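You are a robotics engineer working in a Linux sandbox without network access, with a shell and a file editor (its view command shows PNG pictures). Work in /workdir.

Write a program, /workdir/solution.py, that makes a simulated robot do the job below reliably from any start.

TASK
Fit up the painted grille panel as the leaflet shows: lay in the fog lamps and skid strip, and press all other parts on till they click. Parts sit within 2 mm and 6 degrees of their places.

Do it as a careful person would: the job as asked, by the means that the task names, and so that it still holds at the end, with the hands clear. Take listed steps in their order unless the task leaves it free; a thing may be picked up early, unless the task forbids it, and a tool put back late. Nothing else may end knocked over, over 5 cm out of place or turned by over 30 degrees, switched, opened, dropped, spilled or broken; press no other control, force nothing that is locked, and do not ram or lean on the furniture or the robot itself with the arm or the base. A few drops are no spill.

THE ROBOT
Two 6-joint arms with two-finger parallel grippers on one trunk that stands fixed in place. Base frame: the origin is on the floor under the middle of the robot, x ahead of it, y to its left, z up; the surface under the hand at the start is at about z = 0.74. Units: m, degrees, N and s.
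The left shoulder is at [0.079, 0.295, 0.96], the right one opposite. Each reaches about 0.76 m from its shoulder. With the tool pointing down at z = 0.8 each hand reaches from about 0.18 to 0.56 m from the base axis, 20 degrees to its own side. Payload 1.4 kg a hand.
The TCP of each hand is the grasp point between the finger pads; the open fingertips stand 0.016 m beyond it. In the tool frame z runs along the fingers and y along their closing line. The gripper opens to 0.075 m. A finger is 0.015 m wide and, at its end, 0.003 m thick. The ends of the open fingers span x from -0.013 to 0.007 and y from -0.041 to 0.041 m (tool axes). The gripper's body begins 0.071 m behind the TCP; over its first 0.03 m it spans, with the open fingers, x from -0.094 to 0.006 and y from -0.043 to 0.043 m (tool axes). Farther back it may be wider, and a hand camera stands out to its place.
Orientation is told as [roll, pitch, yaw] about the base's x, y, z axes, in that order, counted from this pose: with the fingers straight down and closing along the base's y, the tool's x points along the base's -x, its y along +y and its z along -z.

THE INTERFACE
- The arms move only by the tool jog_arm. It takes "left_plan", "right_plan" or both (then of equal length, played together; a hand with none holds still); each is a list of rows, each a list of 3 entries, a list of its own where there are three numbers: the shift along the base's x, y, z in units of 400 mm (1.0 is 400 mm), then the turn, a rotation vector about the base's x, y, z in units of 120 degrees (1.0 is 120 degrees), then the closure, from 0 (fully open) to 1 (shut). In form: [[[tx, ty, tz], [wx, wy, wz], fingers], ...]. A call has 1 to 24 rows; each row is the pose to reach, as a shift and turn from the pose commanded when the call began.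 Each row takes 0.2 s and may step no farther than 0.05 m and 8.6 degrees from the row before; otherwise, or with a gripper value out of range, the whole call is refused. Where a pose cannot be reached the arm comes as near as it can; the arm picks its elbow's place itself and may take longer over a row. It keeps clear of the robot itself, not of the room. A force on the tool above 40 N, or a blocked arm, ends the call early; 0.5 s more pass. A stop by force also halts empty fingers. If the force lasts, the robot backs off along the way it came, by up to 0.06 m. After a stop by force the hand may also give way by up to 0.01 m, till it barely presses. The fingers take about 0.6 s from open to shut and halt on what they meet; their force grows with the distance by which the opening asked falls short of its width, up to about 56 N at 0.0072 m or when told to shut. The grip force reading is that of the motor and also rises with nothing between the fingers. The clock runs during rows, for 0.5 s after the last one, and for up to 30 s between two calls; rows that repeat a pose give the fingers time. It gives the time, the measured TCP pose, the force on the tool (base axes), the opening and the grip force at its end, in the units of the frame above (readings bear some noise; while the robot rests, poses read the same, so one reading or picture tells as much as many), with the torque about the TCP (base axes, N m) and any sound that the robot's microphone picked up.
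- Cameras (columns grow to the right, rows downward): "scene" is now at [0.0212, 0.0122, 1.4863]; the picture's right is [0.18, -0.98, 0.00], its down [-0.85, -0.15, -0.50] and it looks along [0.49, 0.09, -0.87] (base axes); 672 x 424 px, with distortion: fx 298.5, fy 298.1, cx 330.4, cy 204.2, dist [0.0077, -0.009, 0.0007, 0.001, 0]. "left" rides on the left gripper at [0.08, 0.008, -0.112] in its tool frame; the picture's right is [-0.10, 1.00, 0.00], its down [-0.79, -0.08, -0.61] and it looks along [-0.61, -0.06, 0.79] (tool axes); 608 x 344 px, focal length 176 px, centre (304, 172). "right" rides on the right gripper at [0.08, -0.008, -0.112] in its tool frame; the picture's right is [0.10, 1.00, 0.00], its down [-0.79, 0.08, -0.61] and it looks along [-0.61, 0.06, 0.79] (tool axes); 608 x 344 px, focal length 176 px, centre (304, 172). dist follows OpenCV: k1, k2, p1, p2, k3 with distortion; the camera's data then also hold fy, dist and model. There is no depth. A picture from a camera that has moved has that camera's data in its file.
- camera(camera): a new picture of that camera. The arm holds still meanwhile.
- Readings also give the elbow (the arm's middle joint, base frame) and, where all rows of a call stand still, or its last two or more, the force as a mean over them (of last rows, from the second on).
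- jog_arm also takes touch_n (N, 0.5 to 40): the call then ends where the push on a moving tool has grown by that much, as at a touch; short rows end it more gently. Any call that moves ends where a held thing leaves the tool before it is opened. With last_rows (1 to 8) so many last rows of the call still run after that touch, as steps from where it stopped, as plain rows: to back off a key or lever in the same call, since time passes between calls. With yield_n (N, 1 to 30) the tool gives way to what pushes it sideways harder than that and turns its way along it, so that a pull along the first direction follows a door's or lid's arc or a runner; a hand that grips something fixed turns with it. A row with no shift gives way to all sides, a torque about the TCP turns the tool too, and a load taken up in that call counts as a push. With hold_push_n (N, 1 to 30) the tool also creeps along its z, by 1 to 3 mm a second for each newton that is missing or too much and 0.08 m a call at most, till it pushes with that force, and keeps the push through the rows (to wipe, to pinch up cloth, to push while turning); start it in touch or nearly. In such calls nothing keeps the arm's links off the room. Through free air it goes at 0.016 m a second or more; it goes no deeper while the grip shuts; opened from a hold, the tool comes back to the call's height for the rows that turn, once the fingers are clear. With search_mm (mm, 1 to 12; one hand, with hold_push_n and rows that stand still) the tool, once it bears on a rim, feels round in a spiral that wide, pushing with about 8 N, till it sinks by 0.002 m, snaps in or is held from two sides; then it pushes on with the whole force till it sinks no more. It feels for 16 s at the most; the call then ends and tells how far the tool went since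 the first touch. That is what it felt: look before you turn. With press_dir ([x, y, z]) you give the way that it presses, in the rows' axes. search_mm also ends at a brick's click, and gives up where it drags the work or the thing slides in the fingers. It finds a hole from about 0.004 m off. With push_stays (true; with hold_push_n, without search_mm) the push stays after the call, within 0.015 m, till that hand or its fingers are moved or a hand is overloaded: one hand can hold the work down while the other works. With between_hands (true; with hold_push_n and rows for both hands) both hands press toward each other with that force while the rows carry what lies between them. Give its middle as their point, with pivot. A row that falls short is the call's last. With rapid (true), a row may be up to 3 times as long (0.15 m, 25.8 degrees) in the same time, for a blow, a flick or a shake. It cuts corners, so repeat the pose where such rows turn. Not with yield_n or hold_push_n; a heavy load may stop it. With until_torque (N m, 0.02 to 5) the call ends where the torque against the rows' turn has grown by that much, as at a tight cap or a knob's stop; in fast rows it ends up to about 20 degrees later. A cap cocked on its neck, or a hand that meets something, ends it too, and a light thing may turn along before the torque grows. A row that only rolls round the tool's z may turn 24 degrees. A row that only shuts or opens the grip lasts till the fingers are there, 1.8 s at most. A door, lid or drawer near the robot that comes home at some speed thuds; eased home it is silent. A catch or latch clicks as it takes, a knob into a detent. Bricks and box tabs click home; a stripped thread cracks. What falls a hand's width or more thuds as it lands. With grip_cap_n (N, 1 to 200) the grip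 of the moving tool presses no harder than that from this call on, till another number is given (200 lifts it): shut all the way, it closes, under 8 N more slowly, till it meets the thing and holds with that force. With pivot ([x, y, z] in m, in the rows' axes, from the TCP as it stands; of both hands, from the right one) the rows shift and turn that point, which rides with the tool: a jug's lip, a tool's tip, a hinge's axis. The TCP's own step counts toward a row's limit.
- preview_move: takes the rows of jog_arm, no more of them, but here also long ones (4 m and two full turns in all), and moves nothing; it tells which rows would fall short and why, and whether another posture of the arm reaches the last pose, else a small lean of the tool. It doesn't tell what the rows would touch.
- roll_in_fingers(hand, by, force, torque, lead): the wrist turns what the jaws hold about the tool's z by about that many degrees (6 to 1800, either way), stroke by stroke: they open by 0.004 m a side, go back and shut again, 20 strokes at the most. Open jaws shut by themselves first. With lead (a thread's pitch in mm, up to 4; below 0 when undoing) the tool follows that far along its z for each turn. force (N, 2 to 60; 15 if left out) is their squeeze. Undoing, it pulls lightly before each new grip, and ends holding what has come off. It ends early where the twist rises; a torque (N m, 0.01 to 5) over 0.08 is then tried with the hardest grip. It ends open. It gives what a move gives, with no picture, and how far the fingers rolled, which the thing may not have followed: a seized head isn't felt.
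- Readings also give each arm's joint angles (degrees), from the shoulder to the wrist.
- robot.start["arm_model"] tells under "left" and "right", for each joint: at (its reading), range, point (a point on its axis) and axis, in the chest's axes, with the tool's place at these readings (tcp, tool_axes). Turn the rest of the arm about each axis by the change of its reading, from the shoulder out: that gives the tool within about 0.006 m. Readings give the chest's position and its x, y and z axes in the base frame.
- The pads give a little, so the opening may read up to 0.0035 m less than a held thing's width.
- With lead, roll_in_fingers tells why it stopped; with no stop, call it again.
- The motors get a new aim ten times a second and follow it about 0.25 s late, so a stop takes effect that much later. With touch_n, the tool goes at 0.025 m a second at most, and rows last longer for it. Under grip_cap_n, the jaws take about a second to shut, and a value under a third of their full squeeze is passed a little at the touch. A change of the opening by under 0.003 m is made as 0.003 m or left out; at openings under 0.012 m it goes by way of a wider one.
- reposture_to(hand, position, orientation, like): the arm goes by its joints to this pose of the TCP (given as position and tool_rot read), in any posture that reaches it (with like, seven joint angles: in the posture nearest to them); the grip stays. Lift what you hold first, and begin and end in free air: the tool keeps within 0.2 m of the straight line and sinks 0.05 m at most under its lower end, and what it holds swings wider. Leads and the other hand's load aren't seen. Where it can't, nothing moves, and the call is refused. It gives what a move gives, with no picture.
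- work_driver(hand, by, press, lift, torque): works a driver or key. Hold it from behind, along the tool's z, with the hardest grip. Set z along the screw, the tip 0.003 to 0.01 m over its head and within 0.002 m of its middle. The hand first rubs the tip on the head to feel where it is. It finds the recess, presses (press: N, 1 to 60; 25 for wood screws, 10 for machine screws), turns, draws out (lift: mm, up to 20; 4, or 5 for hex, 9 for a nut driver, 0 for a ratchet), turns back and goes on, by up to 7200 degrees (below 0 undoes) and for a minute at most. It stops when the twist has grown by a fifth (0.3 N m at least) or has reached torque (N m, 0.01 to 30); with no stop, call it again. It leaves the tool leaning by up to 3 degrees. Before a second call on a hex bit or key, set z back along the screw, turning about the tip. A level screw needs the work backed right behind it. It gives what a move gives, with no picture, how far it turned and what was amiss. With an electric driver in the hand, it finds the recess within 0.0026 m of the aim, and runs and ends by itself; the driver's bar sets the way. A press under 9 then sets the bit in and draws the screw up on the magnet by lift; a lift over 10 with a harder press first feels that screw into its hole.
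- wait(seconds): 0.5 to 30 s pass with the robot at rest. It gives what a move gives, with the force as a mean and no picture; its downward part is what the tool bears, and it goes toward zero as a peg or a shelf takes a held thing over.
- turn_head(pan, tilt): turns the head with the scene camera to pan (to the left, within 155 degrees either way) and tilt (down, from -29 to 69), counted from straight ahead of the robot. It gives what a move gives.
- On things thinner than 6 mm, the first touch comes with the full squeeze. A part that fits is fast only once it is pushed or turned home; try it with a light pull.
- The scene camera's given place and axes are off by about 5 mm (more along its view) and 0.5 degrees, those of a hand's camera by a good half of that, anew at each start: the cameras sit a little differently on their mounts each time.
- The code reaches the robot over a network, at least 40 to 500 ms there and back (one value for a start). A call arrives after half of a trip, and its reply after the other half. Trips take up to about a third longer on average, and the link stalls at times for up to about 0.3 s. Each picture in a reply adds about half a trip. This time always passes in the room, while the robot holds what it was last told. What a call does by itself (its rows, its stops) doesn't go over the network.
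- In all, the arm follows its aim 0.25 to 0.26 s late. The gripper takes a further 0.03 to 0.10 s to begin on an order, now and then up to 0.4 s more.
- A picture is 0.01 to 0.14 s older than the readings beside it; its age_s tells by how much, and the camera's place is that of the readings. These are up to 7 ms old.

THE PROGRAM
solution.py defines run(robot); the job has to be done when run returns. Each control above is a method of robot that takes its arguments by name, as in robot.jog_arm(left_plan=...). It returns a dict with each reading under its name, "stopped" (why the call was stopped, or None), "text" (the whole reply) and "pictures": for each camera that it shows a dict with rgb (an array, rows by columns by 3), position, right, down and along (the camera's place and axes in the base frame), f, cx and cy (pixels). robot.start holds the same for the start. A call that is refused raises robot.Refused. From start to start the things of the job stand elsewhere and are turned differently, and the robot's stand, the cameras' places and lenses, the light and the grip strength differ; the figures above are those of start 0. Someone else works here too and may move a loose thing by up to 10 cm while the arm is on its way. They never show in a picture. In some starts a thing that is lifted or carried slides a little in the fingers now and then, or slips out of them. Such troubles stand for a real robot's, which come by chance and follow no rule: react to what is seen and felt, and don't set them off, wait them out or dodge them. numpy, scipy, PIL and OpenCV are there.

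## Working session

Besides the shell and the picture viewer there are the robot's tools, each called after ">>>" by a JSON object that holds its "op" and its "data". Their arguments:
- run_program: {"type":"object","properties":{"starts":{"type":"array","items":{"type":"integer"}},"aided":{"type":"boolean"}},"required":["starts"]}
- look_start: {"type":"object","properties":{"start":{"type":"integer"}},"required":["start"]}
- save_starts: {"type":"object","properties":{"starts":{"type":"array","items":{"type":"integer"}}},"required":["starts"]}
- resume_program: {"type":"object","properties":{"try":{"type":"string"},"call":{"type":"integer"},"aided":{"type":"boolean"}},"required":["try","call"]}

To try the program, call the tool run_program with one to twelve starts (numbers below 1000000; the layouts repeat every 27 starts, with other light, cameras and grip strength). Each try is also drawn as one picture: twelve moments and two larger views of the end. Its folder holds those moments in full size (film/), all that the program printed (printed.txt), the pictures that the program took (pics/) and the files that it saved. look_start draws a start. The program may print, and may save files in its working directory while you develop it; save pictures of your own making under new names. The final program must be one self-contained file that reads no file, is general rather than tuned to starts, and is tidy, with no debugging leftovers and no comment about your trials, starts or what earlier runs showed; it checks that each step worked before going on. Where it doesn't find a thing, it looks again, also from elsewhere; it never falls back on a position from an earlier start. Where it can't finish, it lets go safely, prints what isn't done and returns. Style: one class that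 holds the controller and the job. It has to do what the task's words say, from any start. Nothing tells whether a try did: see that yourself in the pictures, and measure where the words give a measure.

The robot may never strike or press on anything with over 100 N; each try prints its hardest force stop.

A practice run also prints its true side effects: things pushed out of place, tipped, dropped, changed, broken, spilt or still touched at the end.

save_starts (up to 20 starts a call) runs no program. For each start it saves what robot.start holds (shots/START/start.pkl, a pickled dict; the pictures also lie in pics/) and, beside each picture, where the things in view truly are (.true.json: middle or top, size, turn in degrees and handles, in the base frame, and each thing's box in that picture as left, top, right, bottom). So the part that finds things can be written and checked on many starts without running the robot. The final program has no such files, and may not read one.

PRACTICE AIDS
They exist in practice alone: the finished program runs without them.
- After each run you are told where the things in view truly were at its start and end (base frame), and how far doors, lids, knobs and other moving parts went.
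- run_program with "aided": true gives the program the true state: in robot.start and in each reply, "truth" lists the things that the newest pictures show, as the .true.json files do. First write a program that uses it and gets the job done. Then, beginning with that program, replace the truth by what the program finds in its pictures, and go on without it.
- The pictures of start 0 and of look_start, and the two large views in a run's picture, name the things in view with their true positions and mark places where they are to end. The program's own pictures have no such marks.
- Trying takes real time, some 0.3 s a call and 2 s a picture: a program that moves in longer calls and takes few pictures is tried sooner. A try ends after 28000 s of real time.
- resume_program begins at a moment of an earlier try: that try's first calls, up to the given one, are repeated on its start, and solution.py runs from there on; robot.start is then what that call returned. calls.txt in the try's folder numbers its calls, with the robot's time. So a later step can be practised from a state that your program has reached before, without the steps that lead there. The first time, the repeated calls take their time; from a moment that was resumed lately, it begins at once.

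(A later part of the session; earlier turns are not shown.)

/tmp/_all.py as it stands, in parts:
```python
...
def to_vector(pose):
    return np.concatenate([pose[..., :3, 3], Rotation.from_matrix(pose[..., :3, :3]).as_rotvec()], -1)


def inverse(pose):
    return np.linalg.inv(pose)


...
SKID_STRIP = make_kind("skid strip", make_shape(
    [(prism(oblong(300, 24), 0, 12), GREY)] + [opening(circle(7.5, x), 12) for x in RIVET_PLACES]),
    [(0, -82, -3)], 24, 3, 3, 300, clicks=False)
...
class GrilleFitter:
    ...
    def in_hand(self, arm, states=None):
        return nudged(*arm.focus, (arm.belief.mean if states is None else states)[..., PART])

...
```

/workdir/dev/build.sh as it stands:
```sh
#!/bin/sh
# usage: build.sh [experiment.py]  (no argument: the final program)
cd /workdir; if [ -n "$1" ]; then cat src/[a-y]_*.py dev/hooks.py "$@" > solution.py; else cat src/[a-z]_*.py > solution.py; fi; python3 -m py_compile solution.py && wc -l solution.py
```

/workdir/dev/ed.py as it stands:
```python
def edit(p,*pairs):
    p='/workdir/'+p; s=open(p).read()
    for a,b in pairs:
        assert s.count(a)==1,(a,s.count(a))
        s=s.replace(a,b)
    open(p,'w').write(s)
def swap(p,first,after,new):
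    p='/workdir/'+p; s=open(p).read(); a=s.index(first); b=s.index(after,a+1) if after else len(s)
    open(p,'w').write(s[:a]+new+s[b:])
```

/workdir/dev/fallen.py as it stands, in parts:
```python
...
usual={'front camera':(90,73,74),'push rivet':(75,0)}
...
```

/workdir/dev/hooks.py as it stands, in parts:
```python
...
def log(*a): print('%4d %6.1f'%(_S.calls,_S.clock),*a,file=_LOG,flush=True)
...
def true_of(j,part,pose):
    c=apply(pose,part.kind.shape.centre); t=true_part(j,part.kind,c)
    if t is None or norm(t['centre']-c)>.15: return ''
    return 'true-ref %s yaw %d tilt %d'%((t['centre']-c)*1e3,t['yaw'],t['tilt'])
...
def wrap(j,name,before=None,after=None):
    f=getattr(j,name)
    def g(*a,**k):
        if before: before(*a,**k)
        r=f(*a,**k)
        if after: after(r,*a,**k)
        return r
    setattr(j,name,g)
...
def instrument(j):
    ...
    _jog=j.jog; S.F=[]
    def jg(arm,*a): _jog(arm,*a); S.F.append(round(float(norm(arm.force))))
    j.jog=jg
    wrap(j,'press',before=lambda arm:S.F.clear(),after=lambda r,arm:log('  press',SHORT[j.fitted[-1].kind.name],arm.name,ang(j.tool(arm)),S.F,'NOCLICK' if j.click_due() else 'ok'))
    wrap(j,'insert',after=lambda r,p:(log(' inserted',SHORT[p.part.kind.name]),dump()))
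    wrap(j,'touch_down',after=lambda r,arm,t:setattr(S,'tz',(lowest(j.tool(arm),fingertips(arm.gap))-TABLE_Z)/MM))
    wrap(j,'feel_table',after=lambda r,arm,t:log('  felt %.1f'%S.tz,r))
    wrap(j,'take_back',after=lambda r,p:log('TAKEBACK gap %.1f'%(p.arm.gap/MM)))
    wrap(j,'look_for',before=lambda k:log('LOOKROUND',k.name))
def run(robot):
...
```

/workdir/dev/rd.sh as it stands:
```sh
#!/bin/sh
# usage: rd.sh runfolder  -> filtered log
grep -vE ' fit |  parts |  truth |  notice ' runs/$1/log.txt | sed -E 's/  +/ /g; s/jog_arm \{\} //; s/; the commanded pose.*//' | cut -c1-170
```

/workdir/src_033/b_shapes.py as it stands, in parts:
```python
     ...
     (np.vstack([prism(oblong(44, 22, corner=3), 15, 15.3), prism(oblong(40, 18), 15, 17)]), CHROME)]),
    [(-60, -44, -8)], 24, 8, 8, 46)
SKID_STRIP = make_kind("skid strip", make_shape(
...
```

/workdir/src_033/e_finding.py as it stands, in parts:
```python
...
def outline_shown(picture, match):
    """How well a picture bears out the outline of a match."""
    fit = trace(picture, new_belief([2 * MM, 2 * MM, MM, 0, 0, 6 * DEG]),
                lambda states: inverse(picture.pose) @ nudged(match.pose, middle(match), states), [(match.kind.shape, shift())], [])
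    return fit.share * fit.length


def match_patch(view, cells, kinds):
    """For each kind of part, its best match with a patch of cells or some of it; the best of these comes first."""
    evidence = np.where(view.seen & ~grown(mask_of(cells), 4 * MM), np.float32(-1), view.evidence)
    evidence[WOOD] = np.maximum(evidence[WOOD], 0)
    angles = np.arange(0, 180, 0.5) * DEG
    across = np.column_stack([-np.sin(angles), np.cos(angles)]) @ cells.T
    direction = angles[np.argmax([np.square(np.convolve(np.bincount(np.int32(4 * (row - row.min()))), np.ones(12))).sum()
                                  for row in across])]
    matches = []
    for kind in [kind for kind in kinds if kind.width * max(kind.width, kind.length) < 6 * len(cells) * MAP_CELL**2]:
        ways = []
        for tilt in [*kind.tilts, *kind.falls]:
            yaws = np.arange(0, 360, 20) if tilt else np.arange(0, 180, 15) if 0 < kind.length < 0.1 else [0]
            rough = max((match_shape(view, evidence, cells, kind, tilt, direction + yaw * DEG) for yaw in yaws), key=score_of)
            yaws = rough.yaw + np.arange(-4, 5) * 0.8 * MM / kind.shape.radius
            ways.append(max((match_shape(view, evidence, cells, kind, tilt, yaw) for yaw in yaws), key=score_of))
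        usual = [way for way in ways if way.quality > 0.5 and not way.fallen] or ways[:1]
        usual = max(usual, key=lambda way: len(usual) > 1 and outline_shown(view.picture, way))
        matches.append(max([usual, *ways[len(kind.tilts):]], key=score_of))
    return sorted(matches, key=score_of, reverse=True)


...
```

```bash
cd /workdir && cp -r src src_034 && cat dev/notice.py | head -30 && export OMP_NUM_THREADS=1 && (timeout 550 python3 dev/fallen.py 033_start1035:18-120 028_start224:140-173 030_start1025:20-123 > /tmp/fa_old.txt 2>&1 &) ; timeout 550 python3 dev/fallen.py 022_start111:40-64 022_start138:38-58 022_start144:47-55 022_start90:47-55 030_start1015:104-106 033_start1031:131-136 033_start1024:115-115 > /tmp/fb_old.txt 2>&1; sleep 20; cat /tmp/fa_old.txt /tmp/fb_old.txt | cut -c1-150
```

```text
exec(open('/workdir/dev/lib.py').read())
SHORT={k.name:n for k,n in zip(LEAFLET,['s4','s3','s2','s1','fog','ring','run','sens','tow','cam','radar','strip','rivet'])}
def brief(parts): return ' '.join('%s%s(%.3f,%.3f)%s%.1f'%(SHORT[p.kind.name],'/%d'%round(p.tilt/DEG) if p.tilt!=p.kind.tilts[0] else '',*middle(p)[:2],'w' if p.whole else 'p',p.worth) for p in parts)
def replay(R,n):
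    e=next(r for r in R.R if r['what']=='notice' and r['n']==n); p=R.pic(n); p.pose=e['pose']
    fitted=[SimpleNamespace(kind=KINDS[k],pose=T) for k,T,f,t in e['parts'] if f]
    view=lay_out(p,[(PANEL,e['panel']),*bodies_of(fitted),(PLATFORM,shift()),*bod(e['hiding'])])
    kinds=[k for k in LEAFLET for _ in range(len(k.seats)-len(of_kind(fitted,k)))]
    return e,p,view,kinds
def topim(p,view,found=(),bulky=None,box=(100,700,200,1000)):
    im=sample(p.rgb,project(p,apply(inverse(p.pose),MAP_POINTS))); im[~view.seen]*=.45
    if bulky is not None: im[bulky&grown(~bulky,.002)]=(255,0,0)
    im=im.clip(0,255).astype(np.uint8)
    for m in found:
        k=hull_of([m[0].covered]); im[grown(k,.002)&~k]=(0,255,0)
    return im[box[0]:box[1],box[2]:box[3]][::-1,::-1]
if __name__=='__main__':
    ims=[]
    for a in sys.argv[1:]:
        r,ns=a.split(':'); R=Rec(r)
        for n in map(int,ns.split(',')):
            e,p,view,kinds=replay(R,n); bulky=set_aside_bulky(view); found=find_things(view,[k for k in LEAFLET if any(k is x for x in kinds)])
            print(r,n,brief([m[0] for m in found])); ims.append(label(topim(p,view,found,bulky),'%s #%d'%(r[9:],n)))
    z=float(os.environ.get('Z',.8)); save('a',cv2.resize(grid(ims,int(os.environ.get('C',2))),None,fx=z,fy=z,interpolation=cv2.INTER_AREA))
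start1035 19 scene radar(0.635,-0.251)p0.5 cam(0.632,-0.248)p-0.6 yaw 180 q0.55 | T [('radar', 60, 1.0)]
start1035 20 right radar(0.639,-0.254)w0.6 cam/158(0.636,-0.252)w-0.6 yaw 180 q0.55 | T [('radar', 60, 1.0)]
start1035 37 right radar(0.366,-0.407)w1.1 cam/158(0.370,-0.399)w-0.4 yaw 161 q0.82 | T [('radar', 90, 339.0)]
start1035 46 right radar(0.366,-0.407)w1.1 cam/158(0.364,-0.398)w-0.3 yaw 161 q0.79 | T [('radar', 90, 339.0)]
033_start1035 17 views 99 sightings 27s
start224 148 left radar(0.278,-0.093)w1.2 rivet(0.287,-0.089)w-0.8 yaw 181 q0.68 | T [('radar', 60, 0.0)]
start224 169 MISS radar
028_start224 4 views 11 sightings 2s
start1025 24 right sens(0.366,0.007)p0.8 tow(0.372,0.006)p0.2 yaw 65 q0.66 | T [('sens', 77, 273.0)]
start1025 33 right sens/77(0.366,0.006)w0.9 tow(0.364,0.004)w-0.6 yaw 288 q0.50 | T [('sens', 77, 273.0)]
start1025 42 right sens(0.363,0.003)w1.2 tow(0.363,0.005)w-0.5 yaw 60 q0.59 | T [('sens', 77, 273.0)]
start1025 51 right sens/77(0.367,0.008)w1.2 rivet/180(0.370,0.009)w-0.8 yaw 288 q0.61 | T [('sens', 77, 273.0)]
start1025 71 right sens(0.363,0.003)w1.1 tow(0.364,0.003)w-1.1 yaw 70 q0.55 | T [('sens', 77, 273.0)]
start1025 79 left rivet(0.370,0.006)p0.6 sens(0.366,0.006)p-0.0 yaw 188 q0.66 | T [('sens', 77, 273.0)]
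start1025 88 left sens/77(0.366,0.009)w1.1 rivet(0.369,0.004)w-0.1 yaw 292 q0.69 | T [('sens', 77, 273.0)]
start1025 92 right sens(0.363,0.006)w1.2 tow(0.363,0.006)w-1.3 yaw 31 q0.69 | T [('sens', 77, 273.0)]
start1025 101 left sens/77(0.366,0.011)w1.1 rivet(0.369,0.005)w-0.2 yaw 278 q0.77 | T [('sens', 77, 273.0)]
start1025 114 right sens(0.363,0.005)w1.2 tow(0.363,0.003)w-1.0 yaw 51 q0.61 | T [('sens', 77, 273.0)]
start1025 123 right sens/77(0.366,0.007)w1.2 rivet/180(0.370,0.009)w-0.7 yaw 281 q0.61 | T [('sens', 77, 273.0)]
030_start1025 15 views 68 sightings 18s
start111 48 left cam/0(0.774,0.162)w-0.0 radar(0.773,0.156)w-0.4 yaw 89 q0.35 | T []
start111 52 right sens(0.675,-0.239)w1.0 tow(0.674,-0.239)w-0.5 yaw 48 q0.76 | T [('sens', 77, 170.0)]
start111 56 left run/78(0.650,0.292)w0.7 radar(0.642,0.301)w0.7 yaw 267 q0.46 | T [('run', 67, 87.0)]
start111 60 left radar(0.641,0.309)w0.8 run/78(0.650,0.294)w0.7 yaw 86 q0.49 | T [('run', 67, 87.0)]
022_start111 7 views 48 sightings 15s
start138 42 left radar(0.639,0.309)p0.9 s1(0.624,0.252)p-0.1 yaw 91 q0.60 | T [('run', 67, 87.0)]
022_start138 6 views 30 sightings 9s
022_start144 3 views 20 sightings 5s
022_start90 3 views 10 sightings 3s
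start1015 105 scene run/78(0.235,0.058)p1.0 radar(0.232,0.058)p0.7 yaw 151 q0.80 | T [('run', 90, 151.0)]
start1015 106 left run/78(0.236,0.057)w1.1 radar(0.228,0.060)w0.5 yaw 150 q0.82 | T [('run', 90, 151.0)]
030_start1015 3 views 13 sightings 3s
start1031 131 scene run/78(0.347,0.077)w1.0 radar(0.345,0.084)w0.3 yaw 93 q0.79 | T [('run', 90, 274.0)]
start1031 132 right run/78(0.349,0.077)w1.1 radar(0.348,0.075)w0.4 yaw 93 q0.85 | T [('run', 90, 274.0)]
start1031 136 right run/78(0.372,0.079)w1.5 radar(0.372,0.079)w0.6 yaw 250 q0.85 | T [('run', 90, 69.0)]
033_start1031 3 views 16 sightings 3s
start1024 115 right run/78(0.275,-0.189)w1.1 radar(0.278,-0.189)w0.4 yaw 181 q0.63 | T [('run', 90, 1.0)]
033_start1024 1 views 1 sightings 0s
```

```bash
cd /workdir && export OMP_NUM_THREADS=1 && python3 - <<'E'
exec(open('/workdir/dev/ed.py').read())
edit('src/e_finding.py',("""        matches.append(max([usual, *ways[len(kind.tilts):]], key=score_of))
""","""        rivals = [usual] + [way for way in ways if way.fallen and way.score > 0.88 * abs(usual.score)]
        matches.append(max(rivals, key=lambda way: len(rivals) > 1 and way.score * (10 + outline_shown(view.picture, way)) ** 0.25))
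"""))
edit('src/b_shapes.py',("[(-60, -44, -8)], 24, 8, 8, 46)","[(-60, -44, -8)], 24, 8, 8, 46, falls=(90,))"))
E
head -12 dev/lib.py; (timeout 550 python3 dev/fallen.py 033_start1035:18-120 028_start224:1-173 030_start1025:20-123 > /tmp/fa_new.txt 2>&1 &) ; timeout 550 python3 dev/fallen.py 022_start111:40-64 022_start138:38-58 022_start144:47-55 022_start90:47-55 030_start1015:104-106 033_start1031:131-136 033_start1024:115-115 > /tmp/fb_new.txt 2>&1; sleep 60; cat /tmp/fa_new.txt /tmp/fb_new.txt | cut -c1-150
```

```text
"""dev: load the src pieces into one namespace, with a tap on trace()"""
import glob,pickle,json,time,sys,os
_src=''.join(open(f).read() for f in sorted(glob.glob('/workdir/src/[a-y]_*.py')))
_src=_src.replace("    fit.share = fit.length /","    fit.dbg=(edges,targets,weight,misfit(state),project(picture, apply(place(state), edges.points)))\n    fit.share = fit.length /")
open('/tmp/_all.py','w').write(_src)
exec(compile(_src,'/tmp/_all.py','exec'))
np.set_printoptions(precision=2,suppress=True,linewidth=200)
def save(n,im): cv2.imwrite('/workdir/v/'+n+'.png',np.clip(im,0,255).astype(np.uint8)[...,::-1] if im.ndim==3 else im)
def toolread(r,h):
    T=shift(*r[h+'_position']); T[:3,:3]=Rotation.from_euler('xyz',r[h+'_tool_rot'],degrees=True).as_matrix(); return T@FINGERS_DOWN
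def oldlog(st):
    D=f'/workdir/runs/006_start{st}'; L=pickle.load(open(D+'/log.pkl','rb'))
start1035 19 scene radar/90(0.636,-0.251)p0.8 cam(0.632,-0.248)p-0.5 yaw 358 q0.69 | T [('radar', 60, 1.0)]
start1035 20 right radar/90(0.639,-0.252)w0.8 cam/158(0.636,-0.252)w-0.7 yaw 0 q0.77 | T [('radar', 60, 1.0)]
start1035 37 right radar(0.366,-0.407)w1.1 cam/158(0.370,-0.399)w-0.4 yaw 161 q0.82 | T [('radar', 90, 339.0)]
start1035 46 right radar(0.366,-0.407)w1.1 cam/158(0.364,-0.398)w-0.3 yaw 161 q0.79 | T [('radar', 90, 339.0)]
033_start1035 17 views 99 sightings 35s
start224 1 scene radar/90(0.452,-0.410)w1.1 cam/158(0.455,-0.402)w-0.6 yaw 69 q0.75 | T [('radar', 0, 254.0)]
start224 148 left radar(0.278,-0.093)w1.2 rivet(0.287,-0.089)w-0.8 yaw 181 q0.68 | T [('radar', 60, 0.0)]
start224 169 left radar/90(0.276,-0.098)w1.0 rivet(0.272,-0.095)w-0.4 yaw 180 q0.54 | T [('radar', 60, 0.0)]
start224 173 left radar/90(0.298,-0.076)w1.1 rivet(0.289,-0.070)w-0.9 yaw 354 q0.75 | T [('radar', 0, 351.0)]
028_start224 22 views 103 sightings 32s
start1025 24 right sens(0.366,0.007)p0.8 tow(0.372,0.006)p0.2 yaw 65 q0.66 | T [('sens', 77, 273.0)]
start1025 33 right sens/77(0.366,0.006)w0.9 tow(0.364,0.004)w-0.6 yaw 288 q0.50 | T [('sens', 77, 273.0)]
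start1025 42 right sens(0.363,0.003)w1.2 tow(0.363,0.005)w-0.5 yaw 60 q0.59 | T [('sens', 77, 273.0)]
start1025 51 right sens/77(0.367,0.008)w1.2 rivet/180(0.370,0.009)w-0.8 yaw 288 q0.61 | T [('sens', 77, 273.0)]
start1025 71 right sens(0.363,0.003)w1.1 tow(0.364,0.003)w-1.1 yaw 70 q0.55 | T [('sens', 77, 273.0)]
start1025 79 left rivet(0.370,0.006)p0.6 sens(0.366,0.006)p-0.0 yaw 188 q0.66 | T [('sens', 77, 273.0)]
start1025 88 left sens/77(0.366,0.009)w1.1 rivet(0.369,0.004)w-0.1 yaw 292 q0.69 | T [('sens', 77, 273.0)]
start1025 92 right sens(0.363,0.006)w1.2 tow(0.363,0.006)w-1.3 yaw 31 q0.69 | T [('sens', 77, 273.0)]
start1025 101 left sens/77(0.366,0.011)w1.1 rivet(0.369,0.005)w-0.2 yaw 278 q0.77 | T [('sens', 77, 273.0)]
start1025 114 right sens(0.363,0.005)w1.2 tow(0.363,0.003)w-1.0 yaw 51 q0.61 | T [('sens', 77, 273.0)]
start1025 123 right sens/77(0.366,0.007)w1.2 rivet/180(0.370,0.009)w-0.7 yaw 281 q0.61 | T [('sens', 77, 273.0)]
030_start1025 15 views 68 sightings 22s
start111 48 left cam/0(0.774,0.162)w-0.0 radar(0.773,0.156)w-0.4 yaw 89 q0.35 | T []
start111 52 right sens(0.675,-0.239)w1.0 tow(0.674,-0.239)w-0.5 yaw 48 q0.76 | T [('sens', 77, 170.0)]
start111 56 left run/78(0.650,0.292)w0.7 radar(0.642,0.301)w0.7 yaw 267 q0.46 | T [('run', 67, 87.0)]
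start111 60 left radar(0.641,0.309)w0.8 run/78(0.650,0.294)w0.7 yaw 86 q0.49 | T [('run', 67, 87.0)]
022_start111 7 views 48 sightings 19s
start138 42 left radar(0.639,0.309)p0.9 s1(0.624,0.252)p-0.1 yaw 91 q0.60 | T [('run', 67, 87.0)]
022_start138 6 views 30 sightings 12s
022_start144 3 views 20 sightings 6s
022_start90 3 views 10 sightings 4s
start1015 105 scene run/78(0.235,0.058)p1.0 radar(0.232,0.058)p0.7 yaw 151 q0.80 | T [('run', 90, 151.0)]
start1015 106 left run/78(0.236,0.057)w1.1 radar(0.228,0.060)w0.5 yaw 150 q0.82 | T [('run', 90, 151.0)]
030_start1015 3 views 13 sightings 4s
start1031 131 scene run/78(0.347,0.077)w1.0 radar(0.345,0.084)w0.3 yaw 93 q0.79 | T [('run', 90, 274.0)]
start1031 132 right run/78(0.349,0.077)w1.1 radar(0.348,0.075)w0.4 yaw 93 q0.85 | T [('run', 90, 274.0)]
start1031 136 right run/78(0.372,0.079)w1.5 radar(0.372,0.079)w0.6 yaw 250 q0.85 | T [('run', 90, 69.0)]
033_start1031 3 views 16 sightings 4s
start1024 115 right run/78(0.275,-0.189)w1.1 radar/90(0.284,-0.189)w0.4 yaw 181 q0.63 | T [('run', 90, 1.0)]
033_start1024 1 views 1 sightings 1s
```

```bash
cd /workdir && cp src_034/*.py src/ && python3 - <<'E'
exec(open('/workdir/dev/ed.py').read())
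edit('dev/hooks.py',("    wrap(j,'look_for',","    wrap(j,'is_home',after=lambda r,p:p.part.kind is SKID_STRIP and log('STRIPHOME',r,to_vector(inverse(p.seat)@j.in_hand(p.arm))/U,true_of(j,p.part,p.seat)))\n    wrap(j,'look_for',"))
E
cat dev/full.py; dev/build.sh dev/full.py; cat dev/rs.sh; df -h /workdir | tail -1
```

```text
CAP=4000
def body(j): j.run(); j.take_picture('scene')
1838 solution.py
#!/bin/sh
# usage: rs.sh runfolder -> only troubles, with the plan they belong to
/workdir/dev/rd.sh $1 | sed -E 's/Trouble: //; s/stopped in row [0-9]+ \((left|right) hand\): //; s/the (left|right) arm was held up //; s/\(the readings.*//' | awk '/PLAN/{p=$0; sub(/^ *[0-9]+ [0-9.]+ PLAN /,"",p); sub(/ true-ref.*/,"",p)} /picked|inserted| press |LOOKROUND|SURVEY| sight /{s=$3" "$4} /PLAN/{s="plan"} /#[0-9]+ at /{s="at "$3} /PRINT/{sub(/PRINT /,""); print $0" <"s"> "p; p=""} /LOOKROUND|END|Error|pop|thud/{print}' | cut -c1-210
/dev/vda        252G   16G   67G  19% /
```

>>> {"op": "run_program", "data": {"starts": [1080,1083,1089,1091,1092,1096,1102,1106,1105,1104,1085,1099], "aided": true}}

```text
start 1080: the program ran to its end; ended at 1787 s after 885 calls; force stops 0; side effects: none; picture: runs/035_start1080/film.png
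truly, at the start (base frame, m): fog lamp middle [0.41, 0.502, 0.758], turned -97.0 degrees; fog lamp middle [0.271, 0.518, 0.758], turned 159.0 degrees; skid strip middle [0.457, -0.327, 0.746], turned 3.0 degrees; longest chrome slat middle [0.283, 0.222, 0.747], turned 88.0 degrees; long chrome slat middle [0.324, -0.047, 0.747], turned -82.0 degrees; short chrome slat middle [0.401, -0.177, 0.747], turned 7.0 degrees; shortest chrome slat middle [0.367, 0.075, 0.747], turned 96.0 degrees; lamp ring middle [0.545, 0.39, 0.749], turned 129.0 degrees; lamp ring middle [0.384, 0.355, 0.749], turned 76.0 degrees; running lamp middle [0.443, 0.574, 0.749], turned -1.0 degrees; running lamp middle [0.235, 0.173, 0.749], turned 96.0 degrees; parking sensor middle [0.621, 0.161, 0.75], turned -51.0 degrees; parking sensor middle [0.464, -0.256, 0.75], turned -4.0 degrees; radar cover middle [0.616, 0.063, 0.748], turned -98.0 degrees; front camera middle [0.582, -0.163, 0.751], turned -16.0 degrees; towing eye cover middle [0.271, -0.242, 0.748], turned 130.0 degrees
truly, at the end (base frame, m): fog lamp middle [0.465, 0.287, 0.776], turned 166.0 degrees; fog lamp middle [0.503, -0.083, 0.776], turned -174.0 degrees; skid strip middle [0.397, 0.093, 0.777], turned 96.0 degrees; longest chrome slat middle [0.556, 0.11, 0.779], turned 96.0 degrees; long chrome slat middle [0.528, 0.107, 0.779], turned -84.0 degrees; short chrome slat middle [0.5, 0.104, 0.779], turned 96.0 degrees; shortest chrome slat middle [0.472, 0.101, 0.779], turned 96.0 degrees; lamp ring middle [0.503, -0.083, 0.783], turned -138.0 degrees; lamp ring middle [0.465, 0.287, 0.783], turned 20.0 degrees; running lamp middle [0.53, 0.296, 0.776], turned 96.0 degrees; running lamp middle [0.569, -0.078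, 0.776], turned -84.0 degrees; parking sensor middle [0.435, 0.222, 0.772], turned -11.0 degrees; parking sensor middle [0.461, -0.025, 0.772], turned 80.0 degrees; radar cover middle [0.428, 0.157, 0.775], turned -84.0 degrees; front camera middle [0.434, 0.097, 0.775], turned 96.0 degrees; towing eye cover middle [0.441, 0.037, 0.775], turned -158.0 degrees

start 1083: the program ran to its end; ended at 2219 s after 1072 calls; force stops 0; side effects: none; picture: runs/035_start1083/film.png
truly, at the start (base frame, m): fog lamp middle [0.713, 0.08, 0.758], turned 59.0 degrees; fog lamp middle [0.733, 0.304, 0.758], turned -52.0 degrees; skid strip middle [0.567, -0.449, 0.746], turned -3.0 degrees; longest chrome slat middle [0.342, 0.219, 0.747], turned -92.0 degrees; long chrome slat middle [0.379, -0.045, 0.747], turned -85.0 degrees; short chrome slat middle [0.35, -0.065, 0.747], turned 95.0 degrees; shortest chrome slat middle [0.403, 0.069, 0.747], turned -82.0 degrees; lamp ring middle [0.425, 0.304, 0.749], turned -135.0 degrees; lamp ring middle [0.523, 0.406, 0.749], turned -151.0 degrees; running lamp middle [0.654, 0.291, 0.749], turned 88.0 degrees; running lamp middle [0.314, 0.426, 0.749], turned 15.0 degrees; parking sensor middle [0.697, 0.001, 0.75], turned -162.0 degrees; parking sensor middle [0.687, -0.207, 0.75], turned -154.0 degrees; radar cover middle [0.478, -0.246, 0.748], turned 174.0 degrees; front camera middle [0.329, -0.393, 0.751], turned -53.0 degrees; towing eye cover middle [0.358, -0.465, 0.748], turned 3.0 degrees
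truly, at the end (base frame, m): fog lamp middle [0.524, 0.2, 0.776], turned -132.0 degrees; fog lamp middle [0.559, -0.17, 0.776], turned -17.0 degrees; skid strip middle [0.454, 0.006, 0.777], turned 96.0 degrees; longest chrome slat middle [0.613, 0.022, 0.779], turned -85.0 degrees; long chrome slat middle [0.586, 0.019, 0.779], turned -85.0 degrees; short chrome slat middle [0.558, 0.016, 0.779], turned 95.0 degrees; shortest chrome slat middle [0.53, 0.014, 0.779], turned -85.0 degrees; lamp ring middle [0.524, 0.2, 0.783], turned 15.0 degrees; lamp ring middle [0.559, -0.17, 0.783], turned -41.0 degrees; running lamp middle [0.625, -0.166, 0.776], turned 95.0 degrees; running lamp middle [0.59, 0.208, 0.776], turned 95.0 degrees; parking sensor middle [0.494, 0.135, 0.772], turned -102.0 degrees; parking sensor middle [0.518, -0.112, 0.772], turned -111.0 degrees; radar cover middle [0.486, 0.07, 0.775], turned 95.0 degrees; front camera middle [0.492, 0.01, 0.775], turned 95.0 degrees; towing eye cover middle [0.498, -0.049, 0.775], turned 106.0 degrees

start 1089: the program ran to its end; ended at 2584 s after 1187 calls; force stops 1, the hardest at 56 N; side effects: none; picture: runs/035_start1089/film.png
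truly, at the start (base frame, m): fog lamp middle [0.473, 0.398, 0.758], turned -162.0 degrees; fog lamp middle [0.603, 0.408, 0.758], turned 7.0 degrees; skid strip middle [0.57, -0.414, 0.746], turned 0.0 degrees; longest chrome slat middle [0.385, 0.139, 0.747], turned 87.0 degrees; long chrome slat middle [0.416, -0.122, 0.747], turned -88.0 degrees; short chrome slat middle [0.371, -0.123, 0.747], turned -91.0 degrees; shortest chrome slat middle [0.444, 0.102, 0.747], turned -92.0 degrees; lamp ring middle [0.525, 0.317, 0.749], turned 167.0 degrees; lamp ring middle [0.766, 0.366, 0.749], turned 173.0 degrees; running lamp middle [0.617, 0.317, 0.749], turned 0.0 degrees; running lamp middle [0.424, 0.486, 0.749], turned -37.0 degrees; parking sensor middle [0.562, -0.308, 0.75], turned 131.0 degrees; parking sensor middle [0.511, -0.273, 0.75], turned -95.0 degrees; radar cover middle [0.76, -0.224, 0.748], turned -7.0 degrees; front camera middle [0.502, -0.511, 0.751], turned -147.0 degrees; towing eye cover middle [0.685, -0.337, 0.748], turned -173.0 degrees
truly, at the end (base frame, m): fog lamp middle [0.584, 0.201, 0.776], turned 169.0 degrees; fog lamp middle [0.58, -0.171, 0.776], turned -146.0 degrees; skid strip middle [0.494, 0.016, 0.777], turned 89.0 degrees; longest chrome slat middle [0.654, 0.014, 0.779], turned 89.0 degrees; long chrome slat middle [0.626, 0.014, 0.779], turned -91.0 degrees; short chrome slat middle [0.598, 0.015, 0.779], turned -91.0 degrees; shortest chrome slat middle [0.57, 0.015, 0.779], turned -91.0 degrees; lamp ring middle [0.58, -0.171, 0.783], turned -55.0 degrees; lamp ring middle [0.584, 0.201, 0.783], turned 118.0 degrees; running lamp middle [0.646, -0.174, 0.776], turned -91.0 degrees; running lamp middle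 [0.65, 0.202, 0.776], turned -91.0 degrees; parking sensor middle [0.547, 0.139, 0.772], turned -95.0 degrees; parking sensor middle [0.544, -0.109, 0.772], turned 75.0 degrees; radar cover middle [0.532, 0.075, 0.775], turned 89.0 degrees; front camera middle [0.532, 0.015, 0.775], turned 89.0 degrees; towing eye cover middle [0.531, -0.045, 0.775], turned -131.0 degrees

start 1091: the program ran to its end; ended at 2215 s after 942 calls; force stops 0; side effects: none; picture: runs/035_start1091/film.png
truly, at the start (base frame, m): fog lamp middle [0.676, 0.255, 0.758], turned -93.0 degrees; fog lamp middle [0.596, 0.466, 0.758], turned -154.0 degrees; skid strip middle [0.53, -0.316, 0.746], turned 2.0 degrees; longest chrome slat middle [0.37, 0.332, 0.747], turned -93.0 degrees; long chrome slat middle [0.353, 0.079, 0.747], turned -87.0 degrees; short chrome slat middle [0.297, 0.039, 0.747], turned -95.0 degrees; shortest chrome slat middle [0.306, 0.3, 0.747], turned -112.0 degrees; lamp ring middle [0.571, 0.599, 0.749], turned 104.0 degrees; lamp ring middle [0.359, 0.639, 0.749], turned -117.0 degrees; running lamp middle [0.474, 0.593, 0.749], turned -19.0 degrees; running lamp middle [0.525, 0.488, 0.749], turned -70.0 degrees; parking sensor middle [0.656, 0.13, 0.75], turned -70.0 degrees; parking sensor middle [0.545, -0.07, 0.75], turned -49.0 degrees; radar cover middle [0.276, -0.278, 0.748], turned -170.0 degrees; front camera middle [0.695, 0.001, 0.751], turned 133.0 degrees; towing eye cover middle [0.439, -0.094, 0.748], turned -144.0 degrees
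truly, at the end (base frame, m): fog lamp middle [0.52, -0.004, 0.776], turned -160.0 degrees; fog lamp middle [0.525, 0.367, 0.776], turned 99.0 degrees; skid strip middle [0.434, 0.183, 0.777], turned 89.0 degrees; longest chrome slat middle [0.594, 0.18, 0.779], turned -91.0 degrees; long chrome slat middle [0.566, 0.181, 0.779], turned 89.0 degrees; short chrome slat middle [0.538, 0.181, 0.779], turned 89.0 degrees; shortest chrome slat middle [0.51, 0.182, 0.779], turned -91.0 degrees; lamp ring middle [0.52, -0.005, 0.783], turned 15.0 degrees; lamp ring middle [0.525, 0.367, 0.783], turned -131.0 degrees; running lamp middle [0.586, -0.008, 0.776], turned -91.0 degrees; running lamp middle [0.591, 0.368, 0.776], turned -91.0 degrees; parking sensor middle [0.488, 0.306, 0.772], turned -119.0 degrees; parking sensor middle [0.484, 0.058, 0.772], turned -91.0 degrees; radar cover middle [0.473, 0.242, 0.775], turned -91.0 degrees; front camera middle [0.472, 0.182, 0.775], turned 89.0 degrees; towing eye cover middle [0.471, 0.122, 0.775], turned 161.0 degrees

start 1092: the program ran to its end; ended at 2379 s after 973 calls; force stops 0; side effects: none; picture: runs/035_start1092/film.png
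truly, at the start (base frame, m): fog lamp middle [0.574, 0.31, 0.758], turned 47.0 degrees; fog lamp middle [0.209, 0.452, 0.758], turned 142.0 degrees; skid strip middle [0.369, -0.372, 0.746], turned 6.0 degrees; longest chrome slat middle [0.194, 0.277, 0.747], turned -83.0 degrees; long chrome slat middle [0.18, 0.02, 0.747], turned -89.0 degrees; short chrome slat middle [0.238, -0.065, 0.747], turned -84.0 degrees; shortest chrome slat middle [0.291, 0.147, 0.747], turned -78.0 degrees; lamp ring middle [0.385, 0.408, 0.749], turned 113.0 degrees; lamp ring middle [0.572, 0.545, 0.749], turned -141.0 degrees; running lamp middle [0.633, 0.479, 0.749], turned -162.0 degrees; running lamp middle [0.267, 0.32, 0.749], turned 120.0 degrees; parking sensor middle [0.447, -0.452, 0.75], turned 43.0 degrees; parking sensor middle [0.551, -0.221, 0.75], turned -57.0 degrees; radar cover middle [0.472, -0.292, 0.748], turned 19.0 degrees; front camera middle [0.394, -0.283, 0.751], turned -46.0 degrees; towing eye cover middle [0.369, -0.163, 0.748], turned -145.0 degrees
truly, at the end (base frame, m): fog lamp middle [0.403, 0.272, 0.776], turned 90.0 degrees; fog lamp middle [0.436, -0.098, 0.776], turned -12.0 degrees; skid strip middle [0.332, 0.079, 0.777], turned 95.0 degrees; longest chrome slat middle [0.491, 0.094, 0.779], turned -85.0 degrees; long chrome slat middle [0.464, 0.091, 0.779], turned -85.0 degrees; short chrome slat middle [0.436, 0.089, 0.779], turned -85.0 degrees; shortest chrome slat middle [0.408, 0.086, 0.779], turned -85.0 degrees; lamp ring middle [0.403, 0.273, 0.783], turned -29.0 degrees; lamp ring middle [0.436, -0.098, 0.783], turned -87.0 degrees; running lamp middle [0.502, -0.094, 0.776], turned 95.0 degrees; running lamp middle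 [0.469, 0.281, 0.776], turned 95.0 degrees; parking sensor middle [0.395, -0.039, 0.772], turned 117.0 degrees; parking sensor middle [0.373, 0.208, 0.772], turned -36.0 degrees; radar cover middle [0.365, 0.143, 0.775], turned 95.0 degrees; front camera middle [0.37, 0.083, 0.775], turned 95.0 degrees; towing eye cover middle [0.375, 0.023, 0.775], turned -121.0 degrees

start 1096: the program ran to its end; ended at 1906 s after 952 calls; force stops 0; side effects: none; picture: runs/035_start1096/film.png
truly, at the start (base frame, m): fog lamp middle [0.472, 0.463, 0.758], turned 18.0 degrees; fog lamp middle [0.714, 0.333, 0.758], turned -36.0 degrees; skid strip middle [0.348, -0.435, 0.746], turned -5.0 degrees; longest chrome slat middle [0.263, 0.232, 0.747], turned -99.0 degrees; long chrome slat middle [0.26, -0.111, 0.747], turned 84.0 degrees; short chrome slat middle [0.21, -0.119, 0.747], turned -88.0 degrees; shortest chrome slat middle [0.323, 0.208, 0.747], turned -79.0 degrees; lamp ring middle [0.564, 0.329, 0.749], turned -18.0 degrees; lamp ring middle [0.368, 0.348, 0.749], turned -88.0 degrees; running lamp middle [0.649, 0.431, 0.749], turned -93.0 degrees; running lamp middle [0.465, 0.321, 0.749], turned 111.0 degrees; parking sensor middle [0.603, -0.139, 0.75], turned -3.0 degrees; parking sensor middle [0.376, -0.368, 0.75], turned -77.0 degrees; radar cover middle [0.544, -0.411, 0.748], turned -120.0 degrees; front camera middle [0.453, -0.291, 0.751], turned 139.0 degrees; towing eye cover middle [0.342, -0.531, 0.748], turned 23.0 degrees
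truly, at the end (base frame, m): fog lamp middle [0.461, 0.178, 0.776], turned 160.0 degrees; fog lamp middle [0.429, -0.192, 0.776], turned -72.0 degrees; skid strip middle [0.357, 0.001, 0.777], turned 85.0 degrees; longest chrome slat middle [0.517, -0.013, 0.779], turned -95.0 degrees; long chrome slat middle [0.489, -0.011, 0.779], turned 85.0 degrees; short chrome slat middle [0.461, -0.008, 0.779], turned -95.0 degrees; shortest chrome slat middle [0.433, -0.006, 0.779], turned -95.0 degrees; lamp ring middle [0.461, 0.178, 0.783], turned 118.0 degrees; lamp ring middle [0.429, -0.192, 0.783], turned -54.0 degrees; running lamp middle [0.494, -0.2, 0.776], turned 85.0 degrees; running lamp middle [0.527, 0.175, 0.776], turned 85.0 degrees; parking sensor middle [0.42, 0.12, 0.772], turned 34.0 degrees; parking sensor middle [0.398, -0.127, 0.772], turned -86.0 degrees; radar cover middle [0.4, 0.057, 0.775], turned -95.0 degrees; front camera middle [0.395, -0.003, 0.775], turned 85.0 degrees; towing eye cover middle [0.39, -0.062, 0.775], turned 27.0 degrees

start 1102: the program ran to its end; ended at 3047 s after 1524 calls; force stops 0; side effects: none; picture: runs/035_start1102/film.png
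truly, at the start (base frame, m): fog lamp middle [0.619, 0.261, 0.758], turned -122.0 degrees; fog lamp middle [0.735, 0.225, 0.758], turned 125.0 degrees; skid strip middle [0.672, -0.553, 0.746], turned -8.0 degrees; longest chrome slat middle [0.368, 0.023, 0.747], turned -92.0 degrees; long chrome slat middle [0.462, -0.066, 0.747], turned 93.0 degrees; short chrome slat middle [0.379, -0.233, 0.747], turned -88.0 degrees; shortest chrome slat middle [0.419, -0.092, 0.747], turned 97.0 degrees; lamp ring middle [0.759, 0.114, 0.749], turned -134.0 degrees; lamp ring middle [0.704, 0.359, 0.749], turned -141.0 degrees; running lamp middle [0.465, 0.258, 0.749], turned -176.0 degrees; running lamp middle [0.414, 0.191, 0.749], turned -113.0 degrees; parking sensor middle [0.615, -0.425, 0.75], turned -18.0 degrees; parking sensor middle [0.418, -0.258, 0.75], turned -92.0 degrees; radar cover middle [0.384, -0.527, 0.748], turned 94.0 degrees; front camera middle [0.539, -0.424, 0.751], turned 180.0 degrees; towing eye cover middle [0.34, -0.282, 0.748], turned 103.0 degrees
truly, at the end (base frame, m): fog lamp middle [0.579, 0.099, 0.776], turned -141.0 degrees; fog lamp middle [0.589, -0.273, 0.776], turned -100.0 degrees; skid strip middle [0.496, -0.089, 0.777], turned 92.0 degrees; longest chrome slat middle [0.656, -0.085, 0.779], turned -88.0 degrees; long chrome slat middle [0.628, -0.086, 0.779], turned -88.0 degrees; short chrome slat middle [0.6, -0.087, 0.779], turned 92.0 degrees; shortest chrome slat middle [0.572, -0.087, 0.779], turned -88.0 degrees; lamp ring middle [0.579, 0.099, 0.783], turned 144.0 degrees; lamp ring middle [0.589, -0.273, 0.783], turned 13.0 degrees; running lamp middle [0.655, -0.273, 0.776], turned 92.0 degrees; running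 lamp middle [0.645, 0.103, 0.776], turned -88.0 degrees; parking sensor middle [0.545, 0.036, 0.772], turned 53.0 degrees; parking sensor middle [0.551, -0.212, 0.772], turned -9.0 degrees; radar cover middle [0.532, -0.029, 0.775], turned 92.0 degrees; front camera middle [0.534, -0.088, 0.775], turned 92.0 degrees; towing eye cover middle [0.536, -0.148, 0.775], turned 176.0 degrees

start 1106: the program ran to its end; ended at 2130 s after 960 calls; force stops 0; side effects: none; picture: runs/035_start1106/film.png
truly, at the start (base frame, m): fog lamp middle [0.646, 0.175, 0.758], turned 99.0 degrees; fog lamp middle [0.692, 0.305, 0.758], turned 106.0 degrees; skid strip middle [0.581, -0.487, 0.746], turned -100.0 degrees; longest chrome slat middle [0.334, 0.155, 0.747], turned -89.0 degrees; long chrome slat middle [0.342, -0.19, 0.747], turned -90.0 degrees; short chrome slat middle [0.284, -0.181, 0.747], turned -107.0 degrees; shortest chrome slat middle [0.372, 0.126, 0.747], turned -91.0 degrees; lamp ring middle [0.563, 0.243, 0.749], turned -85.0 degrees; lamp ring middle [0.55, 0.363, 0.749], turned -78.0 degrees; running lamp middle [0.457, 0.241, 0.749], turned -133.0 degrees; running lamp middle [0.388, 0.275, 0.749], turned -109.0 degrees; parking sensor middle [0.641, -0.075, 0.75], turned 21.0 degrees; radar cover middle [0.51, -0.418, 0.748], turned -4.0 degrees; front camera middle [0.31, -0.544, 0.751], turned 91.0 degrees; towing eye cover middle [0.431, -0.611, 0.748], turned 126.0 degrees; push rivet middle [0.475, -0.352, 0.746], turned -55.0 degrees
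truly, at the end (base frame, m): fog lamp middle [0.525, 0.108, 0.776], turned 143.0 degrees; fog lamp middle [0.507, -0.264, 0.776], turned -33.0 degrees; skid strip middle [0.428, -0.074, 0.777], turned 87.0 degrees; longest chrome slat middle [0.588, -0.082, 0.779], turned -93.0 degrees; long chrome slat middle [0.56, -0.08, 0.779], turned 87.0 degrees; short chrome slat middle [0.532, -0.079, 0.779], turned 87.0 degrees; shortest chrome slat middle [0.504, -0.077, 0.779], turned -93.0 degrees; lamp ring middle [0.507, -0.264, 0.783], turned 47.0 degrees; lamp ring middle [0.525, 0.108, 0.783], turned 59.0 degrees; running lamp middle [0.572, -0.269, 0.776], turned 87.0 degrees; running lamp middle [0.591, 0.107, 0.776], turned -93.0 degrees; parking sensor middle [0.486, 0.048, 0.772], turned 95.0 degrees; parking sensor middle [0.474, -0.2, 0.772], turned 41.0 degrees; radar cover middle [0.469, -0.016, 0.775], turned 87.0 degrees; front camera middle [0.466, -0.075, 0.775], turned 87.0 degrees; towing eye cover middle [0.463, -0.135, 0.775], turned 115.0 degrees

start 1105: the program ran to its end; ended at 1918 s after 929 calls; force stops 0; side effects: none; picture: runs/035_start1105/film.png
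truly, at the start (base frame, m): fog lamp middle [0.32, 0.249, 0.758], turned -104.0 degrees; fog lamp middle [0.64, 0.049, 0.758], turned 2.0 degrees; skid strip middle [0.407, -0.623, 0.746], turned 156.0 degrees; longest chrome slat middle [0.262, -0.012, 0.747], turned -92.0 degrees; long chrome slat middle [0.304, -0.274, 0.747], turned 90.0 degrees; short chrome slat middle [0.266, -0.262, 0.747], turned -89.0 degrees; shortest chrome slat middle [0.349, -0.007, 0.747], turned -89.0 degrees; lamp ring middle [0.425, 0.166, 0.749], turned 22.0 degrees; lamp ring middle [0.285, 0.163, 0.749], turned 124.0 degrees; running lamp middle [0.451, 0.241, 0.749], turned -174.0 degrees; running lamp middle [0.358, 0.33, 0.749], turned -154.0 degrees; parking sensor middle [0.21, -0.352, 0.75], turned 68.0 degrees; parking sensor middle [0.644, -0.299, 0.75], turned 166.0 degrees; radar cover middle [0.65, -0.118, 0.748], turned 140.0 degrees; front camera middle [0.595, -0.459, 0.751], turned -15.0 degrees; towing eye cover middle [0.642, -0.411, 0.748], turned -93.0 degrees
truly, at the end (base frame, m): fog lamp middle [0.483, 0.038, 0.776], turned 75.0 degrees; fog lamp middle [0.464, -0.334, 0.776], turned -16.0 degrees; skid strip middle [0.386, -0.144, 0.777], turned -93.0 degrees; longest chrome slat middle [0.546, -0.151, 0.779], turned 87.0 degrees; long chrome slat middle [0.518, -0.15, 0.779], turned 87.0 degrees; short chrome slat middle [0.49, -0.149, 0.779], turned -93.0 degrees; shortest chrome slat middle [0.462, -0.147, 0.779], turned -93.0 degrees; lamp ring middle [0.483, 0.038, 0.783], turned 8.0 degrees; lamp ring middle [0.465, -0.334, 0.783], turned 80.0 degrees; running lamp middle [0.531, -0.339, 0.776], turned -93.0 degrees; running lamp middle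 [0.549, 0.037, 0.776], turned -93.0 degrees; parking sensor middle [0.432, -0.27, 0.772], turned 143.0 degrees; parking sensor middle [0.444, -0.022, 0.772], turned -162.0 degrees; radar cover middle [0.427, -0.086, 0.775], turned 87.0 degrees; front camera middle [0.424, -0.145, 0.775], turned 87.0 degrees; towing eye cover middle [0.421, -0.205, 0.775], turned -43.0 degrees

start 1104: the program ran to its end; ended at 2768 s after 1268 calls; force stops 0; side effects: none; picture: runs/035_start1104/film.png
truly, at the start (base frame, m): fog lamp middle [0.454, 0.4, 0.758], turned 30.0 degrees; fog lamp middle [0.335, 0.614, 0.758], turned -147.0 degrees; skid strip middle [0.486, -0.322, 0.746], turned -86.0 degrees; longest chrome slat middle [0.263, 0.254, 0.747], turned -91.0 degrees; long chrome slat middle [0.384, 0.057, 0.747], turned -92.0 degrees; short chrome slat middle [0.324, 0.001, 0.747], turned -90.0 degrees; shortest chrome slat middle [0.363, 0.262, 0.747], turned -74.0 degrees; lamp ring middle [0.305, 0.52, 0.749], turned -142.0 degrees; lamp ring middle [0.689, 0.35, 0.749], turned 8.0 degrees; running lamp middle [0.311, 0.427, 0.749], turned -51.0 degrees; running lamp middle [0.62, 0.539, 0.749], turned -123.0 degrees; parking sensor middle [0.633, 0.049, 0.75], turned -141.0 degrees; parking sensor middle [0.744, -0.225, 0.75], turned -9.0 degrees; radar cover middle [0.283, -0.09, 0.748], turned 79.0 degrees; front camera middle [0.535, -0.204, 0.751], turned -46.0 degrees; towing eye cover middle [0.654, -0.154, 0.748], turned -86.0 degrees
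truly, at the end (base frame, m): fog lamp middle [0.483, 0.322, 0.776], turned -82.0 degrees; fog lamp middle [0.527, -0.047, 0.776], turned 35.0 degrees; skid strip middle [0.418, 0.127, 0.777], turned -83.0 degrees; longest chrome slat middle [0.577, 0.146, 0.779], turned -83.0 degrees; long chrome slat middle [0.549, 0.143, 0.779], turned -83.0 degrees; short chrome slat middle [0.521, 0.14, 0.779], turned -83.0 degrees; shortest chrome slat middle [0.493, 0.136, 0.779], turned 97.0 degrees; lamp ring middle [0.483, 0.323, 0.783], turned 48.0 degrees; lamp ring middle [0.527, -0.047, 0.783], turned -49.0 degrees; running lamp middle [0.549, 0.332, 0.776], turned -83.0 degrees; running lamp middle [0.593, -0.041, 0.776], turned 97.0 degrees; parking sensor middle [0.455, 0.257, 0.772], turned 12.0 degrees; parking sensor middle [0.484, 0.01, 0.772], turned -1.0 degrees; radar cover middle [0.448, 0.192, 0.775], turned 97.0 degrees; front camera middle [0.455, 0.132, 0.775], turned 97.0 degrees; towing eye cover middle [0.462, 0.072, 0.775], turned -107.0 degrees

start 1085: the program ran to its end; ended at 2841 s after 1152 calls; force stops 0; side effects: none; picture: runs/035_start1085/film.png
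truly, at the start (base frame, m): fog lamp middle [0.457, 0.374, 0.758], turned -24.0 degrees; fog lamp middle [0.695, 0.438, 0.758], turned -128.0 degrees; skid strip middle [0.492, -0.457, 0.746], turned 1.0 degrees; longest chrome slat middle [0.344, 0.116, 0.747], turned -84.0 degrees; long chrome slat middle [0.301, -0.002, 0.747], turned -88.0 degrees; short chrome slat middle [0.414, -0.089, 0.747], turned 79.0 degrees; shortest chrome slat middle [0.411, 0.121, 0.747], turned -79.0 degrees; lamp ring middle [0.443, 0.259, 0.749], turned 27.0 degrees; lamp ring middle [0.631, 0.249, 0.749], turned -113.0 degrees; running lamp middle [0.382, 0.435, 0.749], turned 115.0 degrees; running lamp middle [0.364, 0.322, 0.749], turned -80.0 degrees; parking sensor middle [0.334, -0.22, 0.75], turned 55.0 degrees; parking sensor middle [0.605, -0.407, 0.75], turned 126.0 degrees; radar cover middle [0.398, -0.255, 0.748], turned 125.0 degrees; front camera middle [0.531, -0.276, 0.751], turned -59.0 degrees; towing eye cover middle [0.737, -0.281, 0.748], turned 17.0 degrees
truly, at the end (base frame, m): fog lamp middle [0.542, 0.165, 0.776], turned 158.0 degrees; fog lamp middle [0.548, -0.207, 0.776], turned 180.0 degrees; skid strip middle [0.457, -0.022, 0.777], turned 91.0 degrees; longest chrome slat middle [0.617, -0.02, 0.779], turned -89.0 degrees; long chrome slat middle [0.589, -0.02, 0.779], turned -89.0 degrees; short chrome slat middle [0.561, -0.021, 0.779], turned 91.0 degrees; shortest chrome slat middle [0.533, -0.021, 0.779], turned -89.0 degrees; lamp ring middle [0.542, 0.165, 0.783], turned -122.0 degrees; lamp ring middle [0.548, -0.207, 0.783], turned -162.0 degrees; running lamp middle [0.614, -0.208, 0.776], turned -89.0 degrees; running lamp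 middle [0.608, 0.168, 0.776], turned -89.0 degrees; parking sensor middle [0.511, -0.145, 0.772], turned 96.0 degrees; parking sensor middle [0.507, 0.103, 0.772], turned -132.0 degrees; radar cover middle [0.494, 0.039, 0.775], turned 91.0 degrees; front camera middle [0.495, -0.021, 0.775], turned 91.0 degrees; towing eye cover middle [0.496, -0.081, 0.775], turned 128.0 degrees

start 1099: the program ran to its end; ended at 1922 s after 880 calls; force stops 0; side effects: none; picture: runs/035_start1099/film.png
truly, at the start (base frame, m): fog lamp middle [0.29, 0.223, 0.758], turned -10.0 degrees; fog lamp middle [0.31, 0.313, 0.758], turned 0.0 degrees; skid strip middle [0.407, -0.52, 0.746], turned 1.0 degrees; longest chrome slat middle [0.242, 0.027, 0.747], turned -94.0 degrees; long chrome slat middle [0.295, -0.239, 0.747], turned -87.0 degrees; short chrome slat middle [0.234, -0.229, 0.747], turned -92.0 degrees; shortest chrome slat middle [0.315, 0.079, 0.747], turned 103.0 degrees; lamp ring middle [0.449, 0.263, 0.749], turned -108.0 degrees; lamp ring middle [0.558, 0.237, 0.749], turned -163.0 degrees; running lamp middle [0.38, 0.367, 0.749], turned 106.0 degrees; running lamp middle [0.476, 0.392, 0.749], turned -1.0 degrees; parking sensor middle [0.68, -0.429, 0.75], turned -116.0 degrees; radar cover middle [0.455, -0.403, 0.748], turned 104.0 degrees; front camera middle [0.427, -0.584, 0.751], turned 94.0 degrees; towing eye cover middle [0.297, -0.045, 0.748], turned -49.0 degrees; push rivet middle [0.353, -0.339, 0.746], turned -34.0 degrees
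truly, at the end (base frame, m): fog lamp middle [0.463, -0.27, 0.776], turned -43.0 degrees; fog lamp middle [0.457, 0.102, 0.776], turned -7.0 degrees; skid strip middle [0.372, -0.085, 0.777], turned 91.0 degrees; longest chrome slat middle [0.532, -0.083, 0.779], turned 91.0 degrees; long chrome slat middle [0.504, -0.083, 0.779], turned -89.0 degrees; short chrome slat middle [0.476, -0.084, 0.779], turned -89.0 degrees; shortest chrome slat middle [0.448, -0.084, 0.779], turned 91.0 degrees; lamp ring middle [0.458, 0.102, 0.783], turned -121.0 degrees; lamp ring middle [0.463, -0.27, 0.783], turned 91.0 degrees; running lamp middle [0.524, 0.105, 0.776], turned 91.0 degrees; running lamp middle [0.529, -0.271, 0.776], turned 91.0 degrees; parking sensor middle [0.423, 0.04, 0.772], turned -58.0 degrees; parking sensor middle [0.426, -0.208, 0.772], turned 15.0 degrees; radar cover middle [0.409, -0.024, 0.775], turned -89.0 degrees; front camera middle [0.41, -0.084, 0.775], turned 91.0 degrees; towing eye cover middle [0.411, -0.144, 0.775], turned -137.0 degrees
```

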